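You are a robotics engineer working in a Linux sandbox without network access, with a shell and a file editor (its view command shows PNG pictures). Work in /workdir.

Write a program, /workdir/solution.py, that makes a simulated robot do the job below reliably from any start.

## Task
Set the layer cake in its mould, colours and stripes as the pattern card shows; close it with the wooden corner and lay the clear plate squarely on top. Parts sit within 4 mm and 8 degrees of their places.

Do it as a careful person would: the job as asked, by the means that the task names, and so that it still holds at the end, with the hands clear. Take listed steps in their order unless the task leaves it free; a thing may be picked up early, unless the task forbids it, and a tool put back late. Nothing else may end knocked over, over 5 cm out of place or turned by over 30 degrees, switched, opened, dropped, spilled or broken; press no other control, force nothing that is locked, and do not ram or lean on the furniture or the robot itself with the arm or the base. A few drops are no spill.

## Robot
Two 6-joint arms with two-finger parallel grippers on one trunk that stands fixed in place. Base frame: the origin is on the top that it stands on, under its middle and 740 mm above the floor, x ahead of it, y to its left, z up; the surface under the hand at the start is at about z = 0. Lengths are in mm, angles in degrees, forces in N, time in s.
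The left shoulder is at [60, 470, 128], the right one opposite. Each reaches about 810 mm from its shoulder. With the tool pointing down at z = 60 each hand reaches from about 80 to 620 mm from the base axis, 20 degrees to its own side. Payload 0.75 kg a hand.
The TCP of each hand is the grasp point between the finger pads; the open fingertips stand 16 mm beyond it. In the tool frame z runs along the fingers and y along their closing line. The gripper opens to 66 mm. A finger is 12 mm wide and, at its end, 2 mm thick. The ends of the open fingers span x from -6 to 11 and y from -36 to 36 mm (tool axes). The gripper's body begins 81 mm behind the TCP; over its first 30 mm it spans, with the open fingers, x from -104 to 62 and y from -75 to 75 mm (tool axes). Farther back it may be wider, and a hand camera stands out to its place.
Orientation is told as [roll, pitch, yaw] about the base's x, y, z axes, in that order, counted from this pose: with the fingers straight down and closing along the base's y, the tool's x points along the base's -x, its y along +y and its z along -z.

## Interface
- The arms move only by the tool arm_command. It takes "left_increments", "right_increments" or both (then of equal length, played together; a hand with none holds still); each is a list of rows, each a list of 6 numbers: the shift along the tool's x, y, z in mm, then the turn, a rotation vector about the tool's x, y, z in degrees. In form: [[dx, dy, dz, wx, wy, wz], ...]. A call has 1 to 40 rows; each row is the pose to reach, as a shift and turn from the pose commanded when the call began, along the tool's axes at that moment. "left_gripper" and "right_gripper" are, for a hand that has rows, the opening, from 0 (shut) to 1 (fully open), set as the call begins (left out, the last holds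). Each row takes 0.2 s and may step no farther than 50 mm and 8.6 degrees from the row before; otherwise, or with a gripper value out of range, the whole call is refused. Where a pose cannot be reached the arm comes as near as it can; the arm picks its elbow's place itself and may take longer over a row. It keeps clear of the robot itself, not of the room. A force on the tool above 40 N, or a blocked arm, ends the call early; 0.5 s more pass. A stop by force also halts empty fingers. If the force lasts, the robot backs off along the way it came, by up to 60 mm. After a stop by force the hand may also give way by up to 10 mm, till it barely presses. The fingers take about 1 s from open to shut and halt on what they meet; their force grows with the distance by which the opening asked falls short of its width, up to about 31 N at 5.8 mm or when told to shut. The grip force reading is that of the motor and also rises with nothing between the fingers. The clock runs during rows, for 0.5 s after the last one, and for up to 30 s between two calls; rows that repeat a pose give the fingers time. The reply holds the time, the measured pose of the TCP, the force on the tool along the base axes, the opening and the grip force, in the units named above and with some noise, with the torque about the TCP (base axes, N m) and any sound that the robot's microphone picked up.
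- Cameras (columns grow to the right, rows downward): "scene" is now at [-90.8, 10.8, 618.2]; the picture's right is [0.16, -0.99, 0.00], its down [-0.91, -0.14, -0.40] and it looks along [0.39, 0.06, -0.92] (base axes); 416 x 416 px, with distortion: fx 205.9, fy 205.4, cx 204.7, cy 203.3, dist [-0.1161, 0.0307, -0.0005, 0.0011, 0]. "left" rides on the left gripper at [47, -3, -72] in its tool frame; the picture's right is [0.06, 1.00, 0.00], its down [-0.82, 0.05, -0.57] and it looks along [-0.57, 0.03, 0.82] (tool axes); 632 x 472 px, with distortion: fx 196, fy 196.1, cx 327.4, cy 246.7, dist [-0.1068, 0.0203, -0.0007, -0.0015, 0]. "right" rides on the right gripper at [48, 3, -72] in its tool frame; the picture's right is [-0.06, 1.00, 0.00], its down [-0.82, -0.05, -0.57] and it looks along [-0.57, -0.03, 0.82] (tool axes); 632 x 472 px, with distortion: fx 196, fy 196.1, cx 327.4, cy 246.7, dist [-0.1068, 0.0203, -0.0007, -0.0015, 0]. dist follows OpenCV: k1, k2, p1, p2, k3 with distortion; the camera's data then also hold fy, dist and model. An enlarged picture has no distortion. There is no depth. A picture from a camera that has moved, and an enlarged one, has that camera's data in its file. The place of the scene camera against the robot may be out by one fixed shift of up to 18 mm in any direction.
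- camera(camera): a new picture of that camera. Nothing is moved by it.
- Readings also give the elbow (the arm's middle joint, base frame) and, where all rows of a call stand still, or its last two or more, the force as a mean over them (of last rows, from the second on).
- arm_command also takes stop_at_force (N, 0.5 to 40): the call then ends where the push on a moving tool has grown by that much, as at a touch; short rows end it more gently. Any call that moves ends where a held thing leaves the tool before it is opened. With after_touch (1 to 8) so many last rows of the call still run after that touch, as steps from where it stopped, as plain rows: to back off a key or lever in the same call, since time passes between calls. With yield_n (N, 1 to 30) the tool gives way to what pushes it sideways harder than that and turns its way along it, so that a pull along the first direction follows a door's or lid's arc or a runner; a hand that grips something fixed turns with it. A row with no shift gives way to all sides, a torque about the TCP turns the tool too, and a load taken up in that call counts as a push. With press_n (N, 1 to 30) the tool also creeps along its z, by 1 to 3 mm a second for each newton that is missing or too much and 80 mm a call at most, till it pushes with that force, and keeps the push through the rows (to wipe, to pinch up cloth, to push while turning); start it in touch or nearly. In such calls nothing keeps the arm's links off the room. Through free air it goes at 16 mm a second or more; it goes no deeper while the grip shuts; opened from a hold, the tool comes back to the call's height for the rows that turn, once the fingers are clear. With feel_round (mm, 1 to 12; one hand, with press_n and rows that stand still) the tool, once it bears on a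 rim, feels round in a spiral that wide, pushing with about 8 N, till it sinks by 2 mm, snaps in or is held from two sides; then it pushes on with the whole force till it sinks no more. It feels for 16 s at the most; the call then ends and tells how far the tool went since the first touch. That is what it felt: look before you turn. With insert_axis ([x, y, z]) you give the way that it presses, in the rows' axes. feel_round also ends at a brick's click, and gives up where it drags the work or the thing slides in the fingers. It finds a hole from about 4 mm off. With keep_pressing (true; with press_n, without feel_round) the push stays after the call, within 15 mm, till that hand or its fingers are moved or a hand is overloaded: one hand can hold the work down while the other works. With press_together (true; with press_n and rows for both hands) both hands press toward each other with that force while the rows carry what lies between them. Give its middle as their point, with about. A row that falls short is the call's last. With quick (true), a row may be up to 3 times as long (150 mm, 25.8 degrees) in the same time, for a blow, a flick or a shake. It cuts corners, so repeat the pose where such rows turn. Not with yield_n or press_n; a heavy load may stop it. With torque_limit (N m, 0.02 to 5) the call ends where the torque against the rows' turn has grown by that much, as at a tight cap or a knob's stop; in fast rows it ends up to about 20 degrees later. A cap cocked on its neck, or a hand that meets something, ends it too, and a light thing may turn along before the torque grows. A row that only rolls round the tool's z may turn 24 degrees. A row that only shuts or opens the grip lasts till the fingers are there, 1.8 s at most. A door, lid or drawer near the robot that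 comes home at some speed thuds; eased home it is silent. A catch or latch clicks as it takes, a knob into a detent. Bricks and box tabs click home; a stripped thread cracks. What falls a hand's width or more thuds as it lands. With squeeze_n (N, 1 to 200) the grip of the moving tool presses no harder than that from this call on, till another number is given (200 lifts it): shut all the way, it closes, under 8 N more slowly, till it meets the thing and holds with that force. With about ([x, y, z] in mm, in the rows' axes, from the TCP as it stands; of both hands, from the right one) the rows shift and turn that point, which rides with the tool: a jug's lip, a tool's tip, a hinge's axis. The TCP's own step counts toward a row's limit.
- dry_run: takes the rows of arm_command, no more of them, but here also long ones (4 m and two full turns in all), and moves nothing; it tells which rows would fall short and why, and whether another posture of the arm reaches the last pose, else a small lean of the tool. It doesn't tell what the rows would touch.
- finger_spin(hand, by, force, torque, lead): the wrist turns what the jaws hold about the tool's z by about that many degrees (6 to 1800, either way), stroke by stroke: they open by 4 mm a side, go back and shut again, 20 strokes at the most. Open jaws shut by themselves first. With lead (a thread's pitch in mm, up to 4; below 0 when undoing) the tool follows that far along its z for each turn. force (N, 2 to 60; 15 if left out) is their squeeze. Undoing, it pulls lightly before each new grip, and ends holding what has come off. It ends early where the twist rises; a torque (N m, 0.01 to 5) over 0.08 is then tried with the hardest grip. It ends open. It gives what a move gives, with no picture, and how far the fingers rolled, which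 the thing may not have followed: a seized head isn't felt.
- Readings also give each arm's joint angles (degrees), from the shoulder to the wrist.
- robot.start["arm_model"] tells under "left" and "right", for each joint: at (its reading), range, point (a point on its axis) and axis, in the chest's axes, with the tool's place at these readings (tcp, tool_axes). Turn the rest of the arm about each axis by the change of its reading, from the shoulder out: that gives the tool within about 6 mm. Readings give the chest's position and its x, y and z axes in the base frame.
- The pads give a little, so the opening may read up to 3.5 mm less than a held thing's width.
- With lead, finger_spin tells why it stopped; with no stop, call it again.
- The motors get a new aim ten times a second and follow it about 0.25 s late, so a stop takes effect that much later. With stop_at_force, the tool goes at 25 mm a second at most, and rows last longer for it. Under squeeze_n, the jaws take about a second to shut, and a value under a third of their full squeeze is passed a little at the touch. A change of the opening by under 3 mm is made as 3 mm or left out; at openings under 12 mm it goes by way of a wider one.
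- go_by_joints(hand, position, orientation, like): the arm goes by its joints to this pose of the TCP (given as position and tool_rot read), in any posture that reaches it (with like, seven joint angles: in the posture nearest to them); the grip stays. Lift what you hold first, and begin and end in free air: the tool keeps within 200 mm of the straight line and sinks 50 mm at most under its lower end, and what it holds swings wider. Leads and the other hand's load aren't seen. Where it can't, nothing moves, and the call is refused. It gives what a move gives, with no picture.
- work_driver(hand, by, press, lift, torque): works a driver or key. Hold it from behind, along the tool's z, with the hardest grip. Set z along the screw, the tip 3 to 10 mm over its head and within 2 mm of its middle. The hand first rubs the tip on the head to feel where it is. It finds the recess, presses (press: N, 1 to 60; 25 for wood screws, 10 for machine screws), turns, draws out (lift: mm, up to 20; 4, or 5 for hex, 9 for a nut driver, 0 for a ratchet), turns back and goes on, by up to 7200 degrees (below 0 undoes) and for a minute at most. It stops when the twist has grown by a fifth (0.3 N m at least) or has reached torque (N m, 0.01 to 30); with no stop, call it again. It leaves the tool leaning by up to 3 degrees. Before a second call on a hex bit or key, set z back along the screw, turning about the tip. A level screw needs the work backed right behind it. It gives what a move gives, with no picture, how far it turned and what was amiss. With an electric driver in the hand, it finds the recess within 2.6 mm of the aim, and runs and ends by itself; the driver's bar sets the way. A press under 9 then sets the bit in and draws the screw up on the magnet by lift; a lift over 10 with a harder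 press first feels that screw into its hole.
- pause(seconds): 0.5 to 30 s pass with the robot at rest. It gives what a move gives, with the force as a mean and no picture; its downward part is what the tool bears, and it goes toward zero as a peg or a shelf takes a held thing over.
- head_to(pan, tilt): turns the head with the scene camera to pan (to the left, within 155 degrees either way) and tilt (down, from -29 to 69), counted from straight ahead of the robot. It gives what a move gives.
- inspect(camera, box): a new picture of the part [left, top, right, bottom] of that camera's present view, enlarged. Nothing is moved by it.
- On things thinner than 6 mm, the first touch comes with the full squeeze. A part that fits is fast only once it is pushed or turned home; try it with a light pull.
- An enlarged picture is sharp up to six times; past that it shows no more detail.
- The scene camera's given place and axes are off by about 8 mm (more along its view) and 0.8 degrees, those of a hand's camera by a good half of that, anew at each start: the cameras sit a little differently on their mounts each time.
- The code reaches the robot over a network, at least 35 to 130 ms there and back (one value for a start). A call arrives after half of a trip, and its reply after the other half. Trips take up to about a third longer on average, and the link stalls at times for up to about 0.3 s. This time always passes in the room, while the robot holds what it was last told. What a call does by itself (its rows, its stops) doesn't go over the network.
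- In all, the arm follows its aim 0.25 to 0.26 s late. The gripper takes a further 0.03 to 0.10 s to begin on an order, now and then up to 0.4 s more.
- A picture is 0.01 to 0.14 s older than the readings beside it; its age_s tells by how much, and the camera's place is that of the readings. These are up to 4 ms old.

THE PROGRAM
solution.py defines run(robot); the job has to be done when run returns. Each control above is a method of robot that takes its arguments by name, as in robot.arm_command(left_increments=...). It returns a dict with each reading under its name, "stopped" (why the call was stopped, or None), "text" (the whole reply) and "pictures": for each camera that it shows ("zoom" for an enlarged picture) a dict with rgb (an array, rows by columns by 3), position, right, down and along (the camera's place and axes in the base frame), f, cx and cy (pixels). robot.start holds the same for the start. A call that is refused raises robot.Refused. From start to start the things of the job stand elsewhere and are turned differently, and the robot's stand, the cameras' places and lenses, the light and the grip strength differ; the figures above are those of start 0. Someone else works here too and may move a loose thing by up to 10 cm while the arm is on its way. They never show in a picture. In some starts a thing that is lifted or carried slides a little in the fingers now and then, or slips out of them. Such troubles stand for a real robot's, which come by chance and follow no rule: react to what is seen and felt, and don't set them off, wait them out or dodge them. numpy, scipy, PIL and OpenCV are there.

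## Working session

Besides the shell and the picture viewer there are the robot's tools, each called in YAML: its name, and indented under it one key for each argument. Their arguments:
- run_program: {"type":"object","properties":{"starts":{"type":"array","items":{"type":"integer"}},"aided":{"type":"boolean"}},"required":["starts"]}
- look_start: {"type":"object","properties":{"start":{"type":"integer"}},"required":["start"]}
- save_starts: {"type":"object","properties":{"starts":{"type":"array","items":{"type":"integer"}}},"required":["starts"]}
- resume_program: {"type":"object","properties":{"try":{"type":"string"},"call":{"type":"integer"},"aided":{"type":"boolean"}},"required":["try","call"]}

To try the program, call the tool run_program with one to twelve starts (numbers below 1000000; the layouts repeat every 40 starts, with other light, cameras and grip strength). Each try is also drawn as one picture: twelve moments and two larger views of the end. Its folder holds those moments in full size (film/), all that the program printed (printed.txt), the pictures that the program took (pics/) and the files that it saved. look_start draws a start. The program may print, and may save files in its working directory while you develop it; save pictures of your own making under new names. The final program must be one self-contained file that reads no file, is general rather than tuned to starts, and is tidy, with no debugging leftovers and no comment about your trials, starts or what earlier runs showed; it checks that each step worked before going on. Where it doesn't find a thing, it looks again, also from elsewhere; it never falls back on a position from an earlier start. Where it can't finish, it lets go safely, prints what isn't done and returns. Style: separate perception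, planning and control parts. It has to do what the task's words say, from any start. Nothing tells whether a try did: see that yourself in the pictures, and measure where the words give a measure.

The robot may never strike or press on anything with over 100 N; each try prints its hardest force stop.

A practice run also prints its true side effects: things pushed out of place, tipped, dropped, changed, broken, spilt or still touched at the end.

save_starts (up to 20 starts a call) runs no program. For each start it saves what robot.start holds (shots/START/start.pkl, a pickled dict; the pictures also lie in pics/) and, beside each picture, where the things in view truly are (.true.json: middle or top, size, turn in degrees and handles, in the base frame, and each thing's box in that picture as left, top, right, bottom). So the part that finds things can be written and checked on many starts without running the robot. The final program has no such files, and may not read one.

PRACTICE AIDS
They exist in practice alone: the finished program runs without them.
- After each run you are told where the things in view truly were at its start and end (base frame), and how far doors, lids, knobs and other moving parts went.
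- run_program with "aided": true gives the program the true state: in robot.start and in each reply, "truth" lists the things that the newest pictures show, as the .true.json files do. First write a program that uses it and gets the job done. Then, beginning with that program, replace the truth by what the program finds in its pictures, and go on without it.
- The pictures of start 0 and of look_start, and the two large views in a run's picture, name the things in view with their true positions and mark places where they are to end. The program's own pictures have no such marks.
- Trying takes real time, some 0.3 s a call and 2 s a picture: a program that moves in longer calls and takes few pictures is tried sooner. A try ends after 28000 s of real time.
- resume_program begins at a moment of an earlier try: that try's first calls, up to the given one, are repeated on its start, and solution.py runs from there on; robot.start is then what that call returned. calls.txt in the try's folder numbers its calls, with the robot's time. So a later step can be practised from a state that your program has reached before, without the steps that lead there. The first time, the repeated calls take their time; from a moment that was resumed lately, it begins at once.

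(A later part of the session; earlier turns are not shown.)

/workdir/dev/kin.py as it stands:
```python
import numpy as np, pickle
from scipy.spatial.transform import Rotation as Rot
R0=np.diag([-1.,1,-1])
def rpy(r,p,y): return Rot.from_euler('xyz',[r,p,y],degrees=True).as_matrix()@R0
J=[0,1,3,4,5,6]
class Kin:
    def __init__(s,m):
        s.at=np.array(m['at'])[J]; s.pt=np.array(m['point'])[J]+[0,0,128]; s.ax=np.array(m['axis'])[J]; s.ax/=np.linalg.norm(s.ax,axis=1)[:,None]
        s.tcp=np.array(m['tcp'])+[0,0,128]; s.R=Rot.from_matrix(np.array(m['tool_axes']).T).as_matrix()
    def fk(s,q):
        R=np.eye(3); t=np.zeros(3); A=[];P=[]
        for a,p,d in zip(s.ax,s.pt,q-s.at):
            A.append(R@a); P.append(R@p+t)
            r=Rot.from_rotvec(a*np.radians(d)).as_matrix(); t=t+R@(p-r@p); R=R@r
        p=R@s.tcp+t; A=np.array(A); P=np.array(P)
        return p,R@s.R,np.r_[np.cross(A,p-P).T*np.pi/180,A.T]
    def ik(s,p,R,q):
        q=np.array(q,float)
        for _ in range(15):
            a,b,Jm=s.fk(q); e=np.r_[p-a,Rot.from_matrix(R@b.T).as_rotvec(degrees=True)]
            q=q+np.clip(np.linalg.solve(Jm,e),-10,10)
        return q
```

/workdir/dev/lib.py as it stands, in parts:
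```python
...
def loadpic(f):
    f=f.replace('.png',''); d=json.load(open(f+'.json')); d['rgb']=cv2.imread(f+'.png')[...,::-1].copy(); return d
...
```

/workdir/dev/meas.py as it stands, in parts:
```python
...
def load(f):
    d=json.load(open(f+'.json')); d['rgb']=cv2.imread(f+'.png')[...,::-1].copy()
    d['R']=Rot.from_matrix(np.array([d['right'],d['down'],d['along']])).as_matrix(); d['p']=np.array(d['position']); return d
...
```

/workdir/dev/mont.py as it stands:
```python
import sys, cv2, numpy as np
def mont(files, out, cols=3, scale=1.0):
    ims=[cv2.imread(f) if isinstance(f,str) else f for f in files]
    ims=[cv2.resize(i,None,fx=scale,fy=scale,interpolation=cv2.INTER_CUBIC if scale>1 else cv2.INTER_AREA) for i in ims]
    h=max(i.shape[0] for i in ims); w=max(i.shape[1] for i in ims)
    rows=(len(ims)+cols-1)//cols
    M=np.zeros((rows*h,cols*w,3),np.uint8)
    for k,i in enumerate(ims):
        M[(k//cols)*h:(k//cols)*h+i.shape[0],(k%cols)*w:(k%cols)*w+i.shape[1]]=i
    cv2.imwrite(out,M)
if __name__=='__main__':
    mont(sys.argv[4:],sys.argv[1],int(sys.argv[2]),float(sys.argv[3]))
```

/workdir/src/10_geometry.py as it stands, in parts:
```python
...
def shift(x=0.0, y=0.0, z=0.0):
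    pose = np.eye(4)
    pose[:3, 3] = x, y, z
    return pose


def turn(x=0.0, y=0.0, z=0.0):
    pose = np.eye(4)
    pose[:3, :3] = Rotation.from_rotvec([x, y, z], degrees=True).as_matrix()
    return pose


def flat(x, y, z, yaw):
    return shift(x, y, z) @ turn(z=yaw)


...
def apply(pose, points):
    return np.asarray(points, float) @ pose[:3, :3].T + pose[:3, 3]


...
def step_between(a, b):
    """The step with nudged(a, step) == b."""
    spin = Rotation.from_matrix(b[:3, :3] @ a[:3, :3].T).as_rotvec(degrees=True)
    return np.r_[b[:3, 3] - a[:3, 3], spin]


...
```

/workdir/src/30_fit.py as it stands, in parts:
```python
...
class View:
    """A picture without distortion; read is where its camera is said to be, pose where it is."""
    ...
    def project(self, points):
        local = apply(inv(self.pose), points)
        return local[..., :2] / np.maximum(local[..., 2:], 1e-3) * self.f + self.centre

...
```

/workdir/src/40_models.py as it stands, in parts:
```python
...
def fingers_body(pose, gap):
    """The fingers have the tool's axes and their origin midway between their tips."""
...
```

View /workdir/view/a.png

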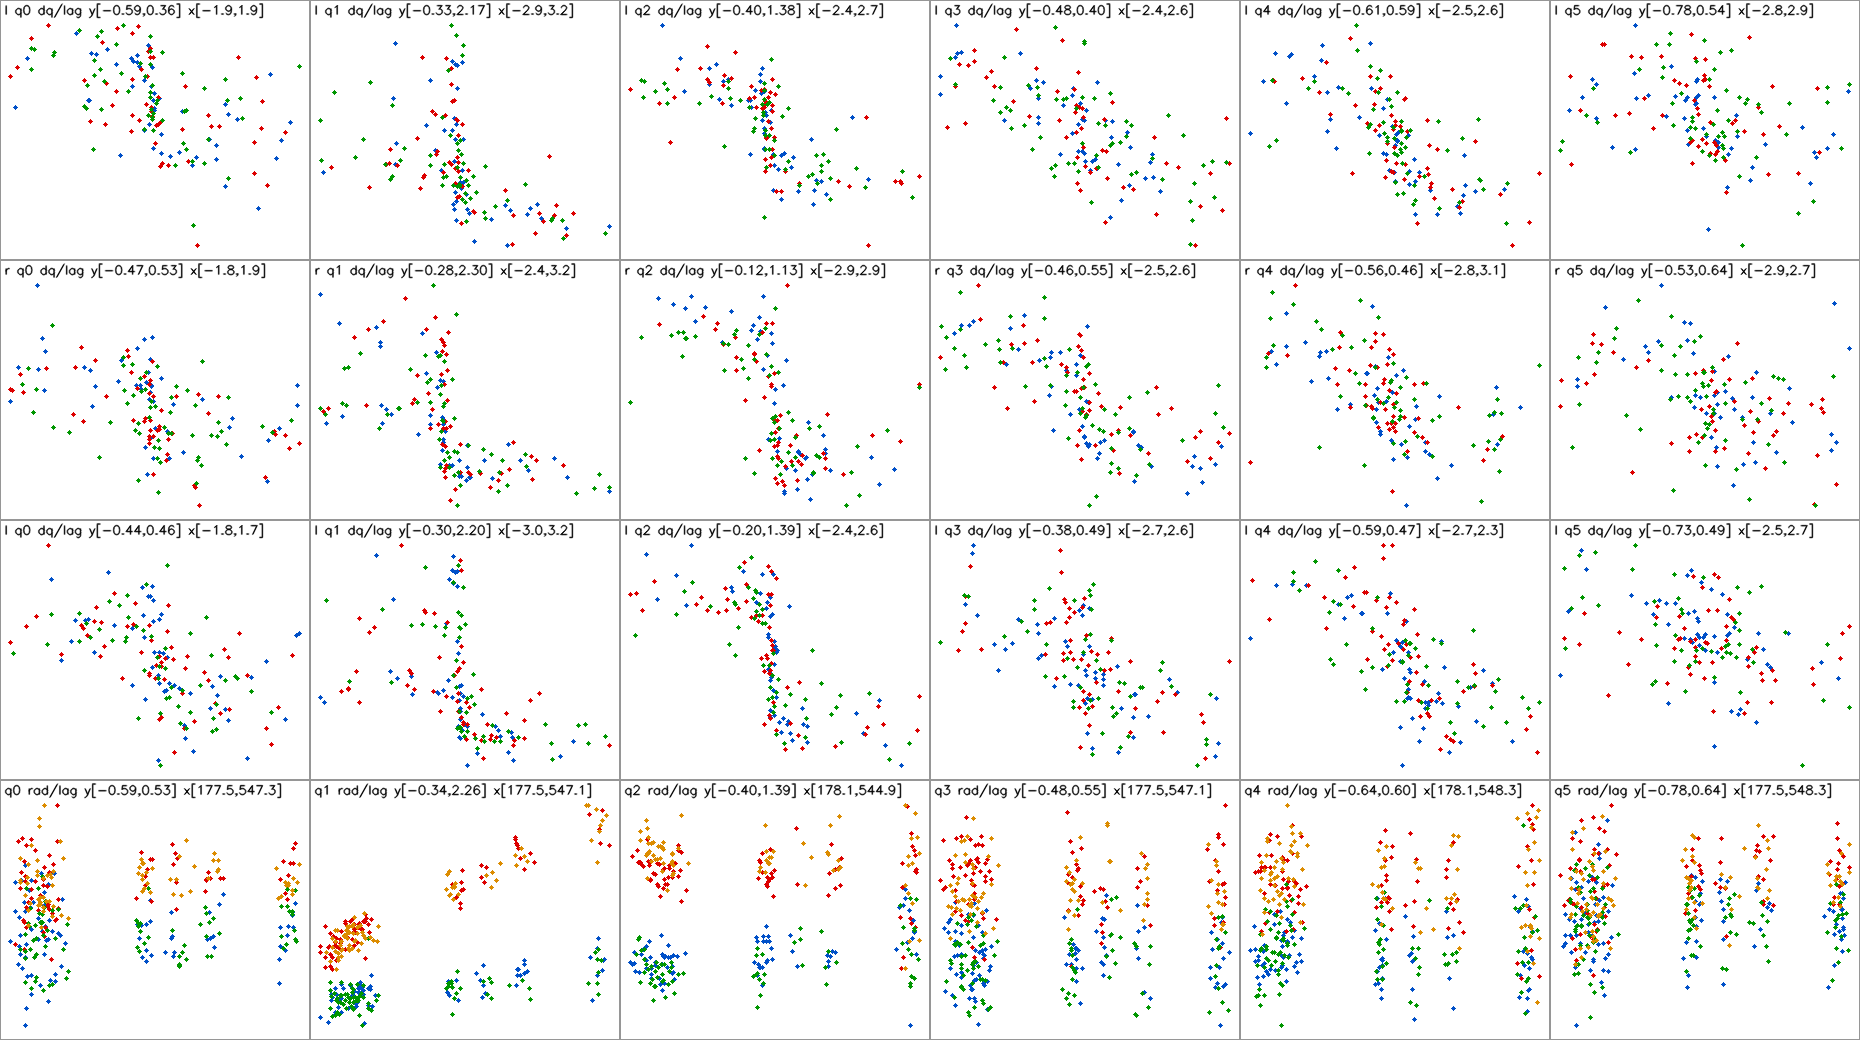

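```bash
cd /workdir; cat > dev/a6.py <<'E'
exec(open('/workdir/dev/lib.py').read())
from kin import Kin,J,rpy
rows=pickle.load(open('dev/fr.pkl','rb'))
lag=np.array([r['q']-r['qc'] for r in rows]); dq=np.array([r['dq'] for r in rows]); rad=np.array([r['rad'] for r in rows]); n=np.array([r['n'] for r in rows])
res=np.full(lag.shape,np.nan)
for j in range(6):
    for d in (1,-1):
        m=(dq[:,j]*d>.4); A=np.c_[np.ones(len(rad)),(rad-400)/100,dq[:,j]*0+np.minimum(abs(dq[:,j]),3)-1]
        c=np.linalg.lstsq(A[m],lag[m,j],rcond=None)[0]; res[m,j]=lag[m,j]-A[m]@c
        print(j,d,c.round(3),m.sum(),'sd',[np.nanstd(res[m&(n==k),j]).round(2) for k in (1,3,6,30)],'by rad',[np.nanstd(res[m&(rad>a)&(rad<b),j]).round(2) for a,b in ((0,260),(300,480),(500,600))])
import numpy.ma as ma
for a,b in ((0,260),(300,480),(500,600)):
    print(ma.corrcoef(ma.masked_invalid(res[(rad>a)&(rad<b)]).T).filled(0).round(2))
print('autocorr',[[ma.corrcoef(ma.masked_invalid(res[k:,j]),ma.masked_invalid(res[:-k,j]))[0,1].round(2) for k in (1,2,3,6)] for j in range(6)])
E
python3 dev/a6.py
```

```text
0 1 [-0.13  0.01  0.03] 168 sd [np.float64(0.13), np.float64(0.16), np.float64(0.14), np.float64(0.18)] by rad [np.float64(0.18), np.float64(0.11), np.float64(0.12)]
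0 -1 [0.15 0.02 0.01] 152 sd [np.float64(0.13), np.float64(0.12), np.float64(0.14), np.float64(0.09)] by rad [np.float64(0.16), np.float64(0.08), np.float64(0.08)]
1 1 [ 0.19  0.1  -0.04] 157 sd [np.float64(0.12), np.float64(0.13), np.float64(0.16), np.float64(0.2)] by rad [np.float64(0.14), np.float64(0.13), np.float64(0.2)]
1 -1 [ 1.49  0.43 -0.01] 160 sd [np.float64(0.14), np.float64(0.15), np.float64(0.11), np.float64(0.17)] by rad [np.float64(0.13), np.float64(0.12), np.float64(0.21)]
2 1 [ 0.19  0.07 -0.  ] 154 sd [np.float64(0.12), np.float64(0.17), np.float64(0.16), np.float64(0.12)] by rad [np.float64(0.12), np.float64(0.14), np.float64(0.26)]
2 -1 [ 0.87 -0.02  0.08] 157 sd [np.float64(0.22), np.float64(0.17), np.float64(0.18), np.float64(0.34)] by rad [np.float64(0.14), np.float64(0.19), np.float64(0.35)]
3 1 [-0.16  0.01 -0.04] 197 sd [np.float64(0.12), np.float64(0.14), np.float64(0.13), np.float64(0.16)] by rad [np.float64(0.13), np.float64(0.13), np.float64(0.16)]
3 -1 [ 0.16 -0.    0.07] 188 sd [np.float64(0.13), np.float64(0.13), np.float64(0.14), np.float64(0.16)] by rad [np.float64(0.14), np.float64(0.13), np.float64(0.14)]
4 1 [-0.23 -0.   -0.  ] 187 sd [np.float64(0.19), np.float64(0.16), np.float64(0.15), np.float64(0.21)] by rad [np.float64(0.14), np.float64(0.17), np.float64(0.24)]
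4 -1 [ 0.13 -0.02  0.05] 186 sd [np.float64(0.18), np.float64(0.2), np.float64(0.2), np.float64(0.1)] by rad [np.float64(0.15), np.float64(0.16), np.float64(0.32)]
5 1 [-0.11 -0.   -0.02] 216 sd [np.float64(0.2), np.float64(0.2), np.float64(0.23), np.float64(0.35)] by rad [np.float64(0.26), np.float64(0.2), np.float64(0.15)]
5 -1 [0.15 0.04 0.02] 190 sd [np.float64(0.2), np.float64(0.18), np.float64(0.23), np.float64(0.16)] by rad [np.float64(0.25), np.float64(0.17), np.float64(0.13)]
[[ 1.   -0.06  0.17 -0.75 -0.02  0.85]
 [-0.06  1.   -0.68 -0.01  0.32 -0.02]
 [ 0.17 -0.68  1.   -0.16 -0.53  0.16]
 [-0.75 -0.01 -0.16  1.   -0.02 -0.65]
 [-0.02  0.32 -0.53 -0.02  1.   -0.2 ]
 [ 0.85 -0.02  0.16 -0.65 -0.2   1.  ]]
[[ 1.   -0.32  0.35 -0.6  -0.06  0.66]
 [-0.32  1.   -0.77 -0.13  0.52 -0.21]
 [ 0.35 -0.77  1.   -0.05 -0.54  0.22]
 [-0.6  -0.13 -0.05  1.   -0.02 -0.58]
 [-0.06  0.52 -0.54 -0.02  1.    0.04]
 [ 0.66 -0.21  0.22 -0.58  0.04  1.  ]]
[[ 1.   -0.34 -0.1  -0.44  0.05  0.44]
 [-0.34  1.   -0.72 -0.07  0.62  0.05]
 [-0.1  -0.72  1.    0.33 -0.77 -0.49]
 [-0.44 -0.07  0.33  1.   -0.16 -0.08]
 [ 0.05  0.62 -0.77 -0.16  1.    0.  ]
 [ 0.44  0.05 -0.49 -0.08  0.    1.  ]]
autocorr [[np.float64(0.09), np.float64(0.22), np.float64(0.05), np.float64(0.04)], [np.float64(0.18), np.float64(0.09), np.float64(0.03), np.float64(0.03)], [np.float64(-0.06), np.float64(0.1), np.float64(0.04), np.float64(0.04)], [np.float64(0.04), np.float64(0.02), np.float64(0.16), np.float64(-0.01)], [np.float64(-0.11), np.float64(0.11), np.float64(0.19), np.float64(0.15)], [np.float64(0.13), np.float64(0.03), np.float64(0.0), np.float64(-0.03)]]
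```

```bash
cd /workdir; cat > dev/e4.py <<'E'
def run(robot):
    np.set_printoptions(suppress=True,precision=2,linewidth=200)
    s='right'; P=np.array([220.,-30,150]); 
    r=robot.go_by_joints(hand='left',position=[200,300,200],orientation=[0,0,0],like=robot.start['left_joint angles'])
    r=robot.go_by_joints(hand=s,position=P.tolist(),orientation=[0,0,0],like=robot.start[s+'_joint angles'])
    d=np.array([-8,14,4.,2,-2,0])
    def cmd(rows,**k): return robot.arm_command(right_increments=[[float(v) for v in x] for x in rows],**k)
    def st(r): return np.r_[np.array(r['right_position'])-P,r['right_tool_rot']]
    def rep(name,f,n=10):
        t=robot.pause(seconds=.5)['clock']; o=[]
        for k in range(n): r=f(); o.append(st(r))
        o=np.array(o); print(name,'mean',o.mean(0),'sd',o.std(0),'dsd',np.diff(o,axis=0).std(0),'t',round((r['clock']-t)/n,1))
    z=np.zeros(6)
    rep('out-back',lambda:cmd([d/2,d,d,d*2/3,d/3,z]))
    rep('out-back hold',lambda:cmd([d/2,d,d,d*2/3,d/3,z,z,z,z,z,z]))
    rep('out-back slow',lambda:cmd([d/2,d,d]+[d*k/10 for k in (6,4,3,2,1.5,1,.5,0)]))
    rep('out-back stopforce',lambda:cmd([d/2,d,d,d*2/3,d/3,z],stop_at_force=39))
    rep('zero',lambda:cmd([z]))
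    rep('zero x8',lambda:cmd([z]*8))
    def gj():
        cmd([d/2,d]); return robot.go_by_joints(hand=s,position=P.tolist(),orientation=[0,0,0],like=r['right_joint angles'])
    rep('joints',gj)
    rep('joints zero',lambda:robot.go_by_joints(hand=s,position=P.tolist(),orientation=[0,0,0],like=r['right_joint angles']))
    rep('other hand',lambda:robot.arm_command(left_increments=[[0]*6]))
    for g in (40,37,33,30,33,36,30): 
        t=r['clock']; r=cmd([z],right_gripper=g/66); print(g,r['right_finger_gap'],st(r),round(r['clock']-t,1))
    print(robot.dry_run(right_increments=[[0,200,0,0,0,0]])['text'])
    print(robot.dry_run(right_increments=[[0,20,0,0,0,0]]))
E
cat dev/kin.py dev/e4.py > solution.py
```

```text
(no output)
```

run_program:
  starts: [3]

```text
start 3: the program ran to its end; ended at 177 s after 120 calls; force stops 0; side effects: none; picture: runs/009_start3/film.png
truly, at the start (base frame, mm): cake mould middle [180.0, 41.0, 26.0], turned -100.0 degrees; striped cake block middle [220.0, 367.0, 27.0], turned 19.0 degrees; striped cake block middle [319.0, -324.0, 27.0], turned -83.0 degrees; striped cake block middle [313.0, 259.0, 27.0], turned -79.0 degrees; striped cake block middle [205.0, 428.0, 27.0], turned 23.0 degrees; striped cake block middle [298.0, 321.0, 27.0], turned -73.0 degrees; striped cake block middle [248.0, -201.0, 27.0], turned -92.0 degrees; striped cake block middle [248.0, 244.0, 27.0], turned 17.0 degrees; striped cake block middle [314.0, -198.0, 27.0], turned 11.0 degrees; striped cake block middle [312.0, -136.0, 27.0], turned -94.0 degrees; striped cake block middle [253.0, -327.0, 27.0], turned -94.0 degrees; striped cake block middle [246.0, -138.0, 27.0], turned -1.0 degrees; striped cake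 block middle [316.0, -261.0, 27.0], turned -89.0 degrees; striped cake block middle [284.0, 382.0, 27.0], turned -69.0 degrees; striped cake block middle [234.0, 306.0, 27.0], turned -68.0 degrees; striped cake block middle [269.0, 443.0, 27.0], turned -72.0 degrees
truly, at the end (base frame, mm): cake mould middle [180.0, 41.0, 26.0], turned -100.0 degrees; striped cake block middle [220.0, 367.0, 27.0], turned 19.0 degrees; striped cake block middle [319.0, -324.0, 27.0], turned -83.0 degrees; striped cake block middle [313.0, 259.0, 27.0], turned -79.0 degrees; striped cake block middle [205.0, 428.0, 27.0], turned 23.0 degrees; striped cake block middle [298.0, 321.0, 27.0], turned -73.0 degrees; striped cake block middle [248.0, -201.0, 27.0], turned -92.0 degrees; striped cake block middle [248.0, 244.0, 27.0], turned 17.0 degrees; striped cake block middle [314.0, -198.0, 27.0], turned 11.0 degrees; striped cake block middle [312.0, -136.0, 27.0], turned -94.0 degrees; striped cake block middle [253.0, -327.0, 27.0], turned -94.0 degrees; striped cake block middle [246.0, -138.0, 27.0], turned -1.0 degrees; striped cake block middle [316.0, -261.0, 27.0], turned -89.0 degrees; striped cake block middle [284.0, 382.0, 27.0], turned -69.0 degrees; striped cake block middle [234.0, 306.0, 27.0], turned -68.0 degrees; striped cake block middle [269.0, 443.0, 27.0], turned -72.0 degrees
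out-back mean [ -0.53   0.02 -15.86  -2.15   0.53  -0.01] sd [0.2  0.33 0.37 0.05 0.11 0.05] dsd [0.32 0.52 0.61 0.09 0.13 0.07] t 1.8
out-back hold mean [ -0.92  -0.21 -16.03  -2.11   0.61   0.06] sd [0.32 0.52 0.22 0.07 0.08 0.11] dsd [0.52 0.87 0.29 0.12 0.15 0.19] t 2.8
out-back slow mean [ -0.44  -0.11 -16.11  -2.07   0.52   0.21] sd [0.39 0.48 0.42 0.13 0.12 0.08] dsd [0.53 0.56 0.66 0.21 0.18 0.14] t 2.8
out-back stopforce mean [ -0.77   0.01 -16.01  -2.16   0.53   0.06] sd [0.2  0.35 0.29 0.08 0.11 0.09] dsd [0.3  0.4  0.52 0.08 0.12 0.12] t 2.1
zero mean [ -0.82  -0.57 -15.52  -1.97   0.8    0.1 ] sd [0.04 0.11 0.23 0.05 0.   0.  ] dsd [0.03 0.06 0.04 0.03 0.   0.  ] t 0.8
zero x8 mean [ -0.73  -0.92 -13.56  -1.72   0.73   0.1 ] sd [0.1  0.12 0.71 0.1  0.05 0.  ] dsd [0.08 0.13 0.07 0.05 0.03 0.  ] t 2.2
joints mean [ -0.26   0.29 -15.47  -2.09   0.53  -0.07] sd [0.37 0.2  0.25 0.09 0.16 0.1 ] dsd [0.46 0.23 0.42 0.13 0.24 0.13] t 1.9
joints zero mean [ -1.04  -0.49 -15.45  -2.1    0.5   -0.1 ] sd [0.07 0.28 0.29 0.04 0.   0.  ] dsd [0.04 0.12 0.   0.04 0.   0.  ] t 0.8
other hand mean [ -0.94  -0.88 -14.45  -1.96   0.42  -0.12] sd [0.05 0.04 0.29 0.05 0.04 0.04] dsd [0.03 0.03 0.   0.03 0.03 0.03] t 0.8
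40 40.0 [ -1.2  -0.6 -14.1  -1.7   0.7  -0.1] 166.9
37 37.0 [ -1.1  -0.7 -14.   -1.7   0.7  -0.1] 0.8
33 33.0 [ -1.   -0.8 -13.9  -1.7   0.6  -0.1] 0.9
30 30.0 [ -0.8  -1.  -13.6  -1.7   0.6  -0.1] 1.3
33 33.0 [ -0.7  -1.1 -13.4  -1.7   0.5  -0.1] 1.3
36 36.0 [ -1.1  -1.  -13.3  -1.7   0.6   0. ] 1.2
30 30.0 [ -0.9  -1.1 -13.2  -1.7   0.6   0. ] 0.8
right hand would fall short: row 1 (row 1: the arm is stretched; short by 100.0 mm and 0.0 degrees; no clear posture reaches the last pose from here)
{'stopped': None, 'text': 'every row is in reach', 'every row is in reach': '', 'pictures': {}}
```

```bash
cd /workdir; cat > dev/a7.py <<'E'
exec(open('/workdir/dev/lib.py').read())
from kin import rpy
def undist(p,f=None):
    K=np.array([[p['f'],0,p['cx']],[0,p['fy'],p['cy']],[0,0,1]]); K2=K.copy(); K2[1,1]=p['f']
    q=dict(p); q['rgb']=cv2.undistort(p['rgb'],K,np.array(p['dist']),None,K2); return q
E0=[]
for i in range(40):
    st=pickle.load(open(f'shots/{i}/start.pkl','rb')); o=[]
    for s in ('left','right'):
        T=shift(*st[s+'_position']); T[:3,:3]=rpy(*st[s+'_tool_rot'])
        v=View(undist(st['pictures'][s])); 
        dark=(cv2.GaussianBlur(v.rgb.max(2),(0,0),.7)<70)
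        best=None
        for dx in (-2,4,10):
          for dy in (-6,0,6):
            b=fingers_body(T@shift(dx,dy,16),st[s+'_finger_gap']); fit(v,{b:[5,5,5,.5,.5,.5]},reaches=(8,5,3,2.5))
            if best is None or b.match*b.seen>best.match*best.seen: best=b
        e=step_between(np.eye(4),inv(T)@best.pose); E0.append(np.r_[e,best.match])
    sc=st['pictures']['scene']['rgb'].astype(np.float32)
    y=sc.min(2); m=y>np.percentile(y,97)
    if i%4==0: print(i,E0[-2],E0[-1],sc[m].mean(0).round(0))
E0=np.array(E0); ok=E0[:,6]>.6; print(ok.mean(),E0[ok].mean(0),E0[ok].std(0),E0[ok].min(0),E0[ok].max(0))
E
python3 dev/a7.py
python3 - <<'E'
exec(open('/workdir/dev/lib.py').read())
from scipy.optimize import least_squares
# card and sheet pose in start 1 from the enlarged scene pictures
for f,uv in (('001',np.array([(155,528),(609,473),(574,122),(17,167)])/1.5),('006',(np.array([(1346,1223),(1742,1182),(1797,653),(1322,684)])-[1248,624])/1.5)):
    v=View(loadpic(f'runs/004_start1/pics/{f}_zoom'))
    def P(z): return apply(flat(z[0],z[1],0,z[2])@turn(y=z[3]),[(0,z[4]/2,0),(0,-z[4]/2,0),(0,-z[4]/2,z[5]),(0,z[4]/2,z[5])])
    r=least_squares(lambda z:(v.project(P(z))-uv).ravel(),[400,0,0,20,300,250]); print(r.x,abs(r.fun).max())
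E
```

```text
0 [ 4.63  0.5  18.91 -0.1   0.06  0.19  0.88] [12.5  -1.39  8.97 -0.11  0.02  0.09  0.98] [206. 203. 191.]
4 [ 7.43  0.22 12.53  0.21  0.02 -0.26  0.88] [11.49 -5.17  8.79  0.28 -0.06 -0.59  0.71] [230. 215. 187.]
8 [ 5.17  2.14 13.69  0.11 -0.11  0.04  0.96] [ 2.54  3.62 23.21 -0.   -0.01 -0.07  0.82] [254. 252. 231.]
12 [ 2.38 -0.66 12.35 -0.12 -0.07  0.29  0.93] [ 2.53 -0.78 19.7   0.1  -0.02 -0.14  0.93] [249. 246. 232.]
16 [ 7.79 -0.16 14.6  -0.11 -0.07  0.32  0.85] [ 3.03 -1.67 17.48  0.13 -0.02 -0.37  1.  ] [253. 233. 192.]
20 [ 2.38 -3.67 15.32  0.14  0.03  0.03  0.93] [ 5.58  0.88 17.21  0.27  0.1  -0.43  0.96] [234. 220. 197.]
24 [-0.11 -2.6  19.72  0.24 -0.14 -0.21  0.93] [ 7.67 -3.58 17.1   0.15  0.02 -0.3   0.7 ] [255. 253. 230.]
28 [ 4.33 -2.16 13.47  0.04 -0.1   0.02  0.8 ] [ 4.3   0.61 12.75  0.08 -0.   -0.21  0.85] [229. 232. 211.]
32 [ 3.61  0.43 16.1  -0.1  -0.01  0.42  0.89] [ 2.08  5.38 14.03  0.12  0.01 -0.28  0.63] [241. 221. 185.]
36 [ 4.03  1.   15.11  0.15  0.12  0.04  1.  ] [ 6.03 -2.7  16.42 -0.07 -0.04  0.06  0.74] [245. 243. 223.]
0.9875 [ 2.68 -0.33 16.01  0.03 -0.04 -0.02  0.84] [3.74 2.58 4.33 0.12 0.07 0.22 0.1 ] [-5.5  -6.14  6.44 -0.24 -0.19 -0.59  0.63] [12.5   5.38 26.28  0.33  0.24  0.53  1.  ]
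[411.48 168.4    1.19  30.67 416.97 296.57] 0.6009482838784521
[ 426.78 -228.17   -0.25   30.09  254.01  294.83] 1.0284990047115912
```

```bash
cd /workdir && ls -la . src dev runs view | head -120 && cat src/10_geometry.py src/20_things.py
```

```text
.:
total 40
drwxr-xr-x  9 agent agent 4096 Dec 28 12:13 .
drwxr-xr-x 22 root  root  4096 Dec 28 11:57 ..
drwxr-xr-x  2 agent agent 4096 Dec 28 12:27 dev
drwxr-xr-x  2 agent agent 4096 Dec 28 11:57 pics
drwxr-xr-x 11 agent agent 4096 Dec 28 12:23 runs
drwxr-xr-x 42 agent agent 4096 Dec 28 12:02 shots
-rw-r--r--  1 agent agent 2904 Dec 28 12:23 solution.py
drwxr-xr-x  2 agent agent 4096 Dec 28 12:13 src
drwxr-xr-x  3 agent agent 4096 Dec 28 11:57 start0
drwxr-xr-x  2 agent agent 4096 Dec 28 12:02 view

dev:
total 364
drwxr-xr-x 2 agent agent   4096 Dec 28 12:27 .
drwxr-xr-x 9 agent agent   4096 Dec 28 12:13 ..
-rw-r--r-- 1 agent agent    539 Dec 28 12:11 a2.py
-rw-r--r-- 1 agent agent   1489 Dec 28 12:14 a3.py
-rw-r--r-- 1 agent agent   1207 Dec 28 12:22 a4.py
-rw-r--r-- 1 agent agent    521 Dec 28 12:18 a5.py
-rw-r--r-- 1 agent agent   1017 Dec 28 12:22 a6.py
-rw-r--r-- 1 agent agent   1169 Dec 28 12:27 a7.py
-rw-r--r-- 1 agent agent   1982 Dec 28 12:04 base0.py
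-rw-r--r-- 1 agent agent    839 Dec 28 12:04 e1.py
-rw-r--r-- 1 agent agent   1080 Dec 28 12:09 e2.py
-rw-r--r-- 1 agent agent   1877 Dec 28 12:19 e3.py
-rw-r--r-- 1 agent agent   1842 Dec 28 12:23 e4.py
-rw-r--r-- 1 agent agent 285579 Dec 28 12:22 fr.pkl
-rw-r--r-- 1 agent agent   1062 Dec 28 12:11 kin.py
-rw-r--r-- 1 agent agent   1884 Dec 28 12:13 lib.py
-rw-r--r-- 1 agent agent    441 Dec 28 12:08 m1.pkl
-rw-r--r-- 1 agent agent   2098 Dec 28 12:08 m1.py
-rw-r--r-- 1 agent agent   2500 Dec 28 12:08 m2.py
-rw-r--r-- 1 agent agent   2764 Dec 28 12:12 m3.py
-rw-r--r-- 1 agent agent   3305 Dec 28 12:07 meas.py
-rw-r--r-- 1 agent agent    632 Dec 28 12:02 mont.py

runs:
total 44
drwxr-xr-x 11 agent agent 4096 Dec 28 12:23 .
drwxr-xr-x  9 agent agent 4096 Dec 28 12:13 ..
drwxr-xr-x  3 agent agent 4096 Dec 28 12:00 002_start1
drwxr-xr-x  4 agent agent 4096 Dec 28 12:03 004_start1
drwxr-xr-x  4 agent agent 4096 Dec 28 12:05 005_start2
drwxr-xr-x  4 agent agent 4096 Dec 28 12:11 006_start2
drwxr-xr-x  4 agent agent 4096 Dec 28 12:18 007_start2
drwxr-xr-x  4 agent agent 4096 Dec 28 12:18 007_start4
drwxr-xr-x  4 agent agent 4096 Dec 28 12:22 008_start3
drwxr-xr-x  4 agent agent 4096 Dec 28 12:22 008_start5
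drwxr-xr-x  4 agent agent 4096 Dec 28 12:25 009_start3

src:
total 36
drwxr-xr-x 2 agent agent  4096 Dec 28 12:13 .
drwxr-xr-x 9 agent agent  4096 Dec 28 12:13 ..
-rw-r--r-- 1 agent agent  1681 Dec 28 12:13 10_geometry.py
-rw-r--r-- 1 agent agent  1009 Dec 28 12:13 20_things.py
-rw-r--r-- 1 agent agent 12568 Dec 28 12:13 30_fit.py
-rw-r--r-- 1 agent agent  2544 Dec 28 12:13 40_models.py

view:
total 1012
drwxr-xr-x 2 agent agent   4096 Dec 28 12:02 .
drwxr-xr-x 9 agent agent   4096 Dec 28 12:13 ..
-rw-r--r-- 1 agent agent 308284 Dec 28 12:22 a.png
-rw-r--r-- 1 agent agent 713788 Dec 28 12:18 b.png
import numpy as np
import cv2
from scipy.ndimage import gaussian_filter1d
from scipy.spatial import ConvexHull
from scipy.spatial.transform import Rotation

# ----------------------------------------------------------------------------------------------
# Geometry: poses are 4 x 4 matrices, lengths are in mm, angles in degrees
# ----------------------------------------------------------------------------------------------

RAD = np.pi / 180
DOWN = np.diag([-1.0, 1.0, -1.0, 1.0])


def shift(x=0.0, y=0.0, z=0.0):
    pose = np.eye(4)
    pose[:3, 3] = x, y, z
    return pose


def turn(x=0.0, y=0.0, z=0.0):
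    pose = np.eye(4)
    pose[:3, :3] = Rotation.from_rotvec([x, y, z], degrees=True).as_matrix()
    return pose


def flat(x, y, z, yaw):
    return shift(x, y, z) @ turn(z=yaw)


def inv(pose):
    return np.linalg.inv(pose)


def apply(pose, points):
    return np.asarray(points, float) @ pose[:3, :3].T + pose[:3, 3]


def nudged(pose, step):
    """The pose shifted by step[:3] and turned about its own origin by step[3:], in outer axes."""
    out = turn(*step[3:]) @ pose
    out[:3, 3] = pose[:3, 3] + step[:3]
    return out


def step_between(a, b):
    """The step with nudged(a, step) == b."""
    spin = Rotation.from_matrix(b[:3, :3] @ a[:3, :3].T).as_rotvec(degrees=True)
    return np.r_[b[:3, 3] - a[:3, 3], spin]


def yaw_of(pose):
    return np.degrees(np.arctan2(pose[1, 0] - pose[0, 1], pose[0, 0] + pose[1, 1]))


def lean_of(pose):
    return np.degrees(np.arccos(min(1.0, abs(pose[2, 2]))))


def wrap(angle, period=360.0):
    return (angle + period / 2) % period - period / 2


def norm(vector):
    return float(np.linalg.norm(vector))


# ----------------------------------------------------------------------------------------------
# The things of the job. The mould's axes: x toward its back wall, y toward its left wall.
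# ----------------------------------------------------------------------------------------------

BLOCK, BLOCK_HEIGHT = 27.0, 40.0
STRIPE_FROM, STRIPE_TO = 3.1, 7.3       # the cream layers, from a block's middle
TRAY_TOP = 7.0
SLAB_HALF, SLAB_FOOT, FLOOR = 89.7, 4.5, 26.0
WALL_INSIDE, WALL_OUTSIDE, WALL_END, WALL_TOP = 56.2, 71.9, 73.4, 52.0
LEG_LENGTH, LEG_WIDTH, LEG_HEIGHT = 111.0, 17.9, 26.0
HOLE_ALONG = 88.3                       # from the wooden corner's inner angle
PIN_ALONG, PIN_OUT, PIN_TOP = 32.6, 64.2, 47.0
PLATE_HALF, PLATE_THICKNESS = 54.0, 4.0
KNOB_RADIUS, KNOB_TOP = 9.0, 29.0

TABLE, WHITE, WOOD, CREAM, BLACK = (70, 130, 125), (195, 195, 190), (200, 160, 95), (225, 210, 150), (38, 40, 40)
CAKE = {"red": (175, 52, 55), "orange": (215, 125, 45), "green": (72, 145, 48), "purple": (92, 52, 150)}
```

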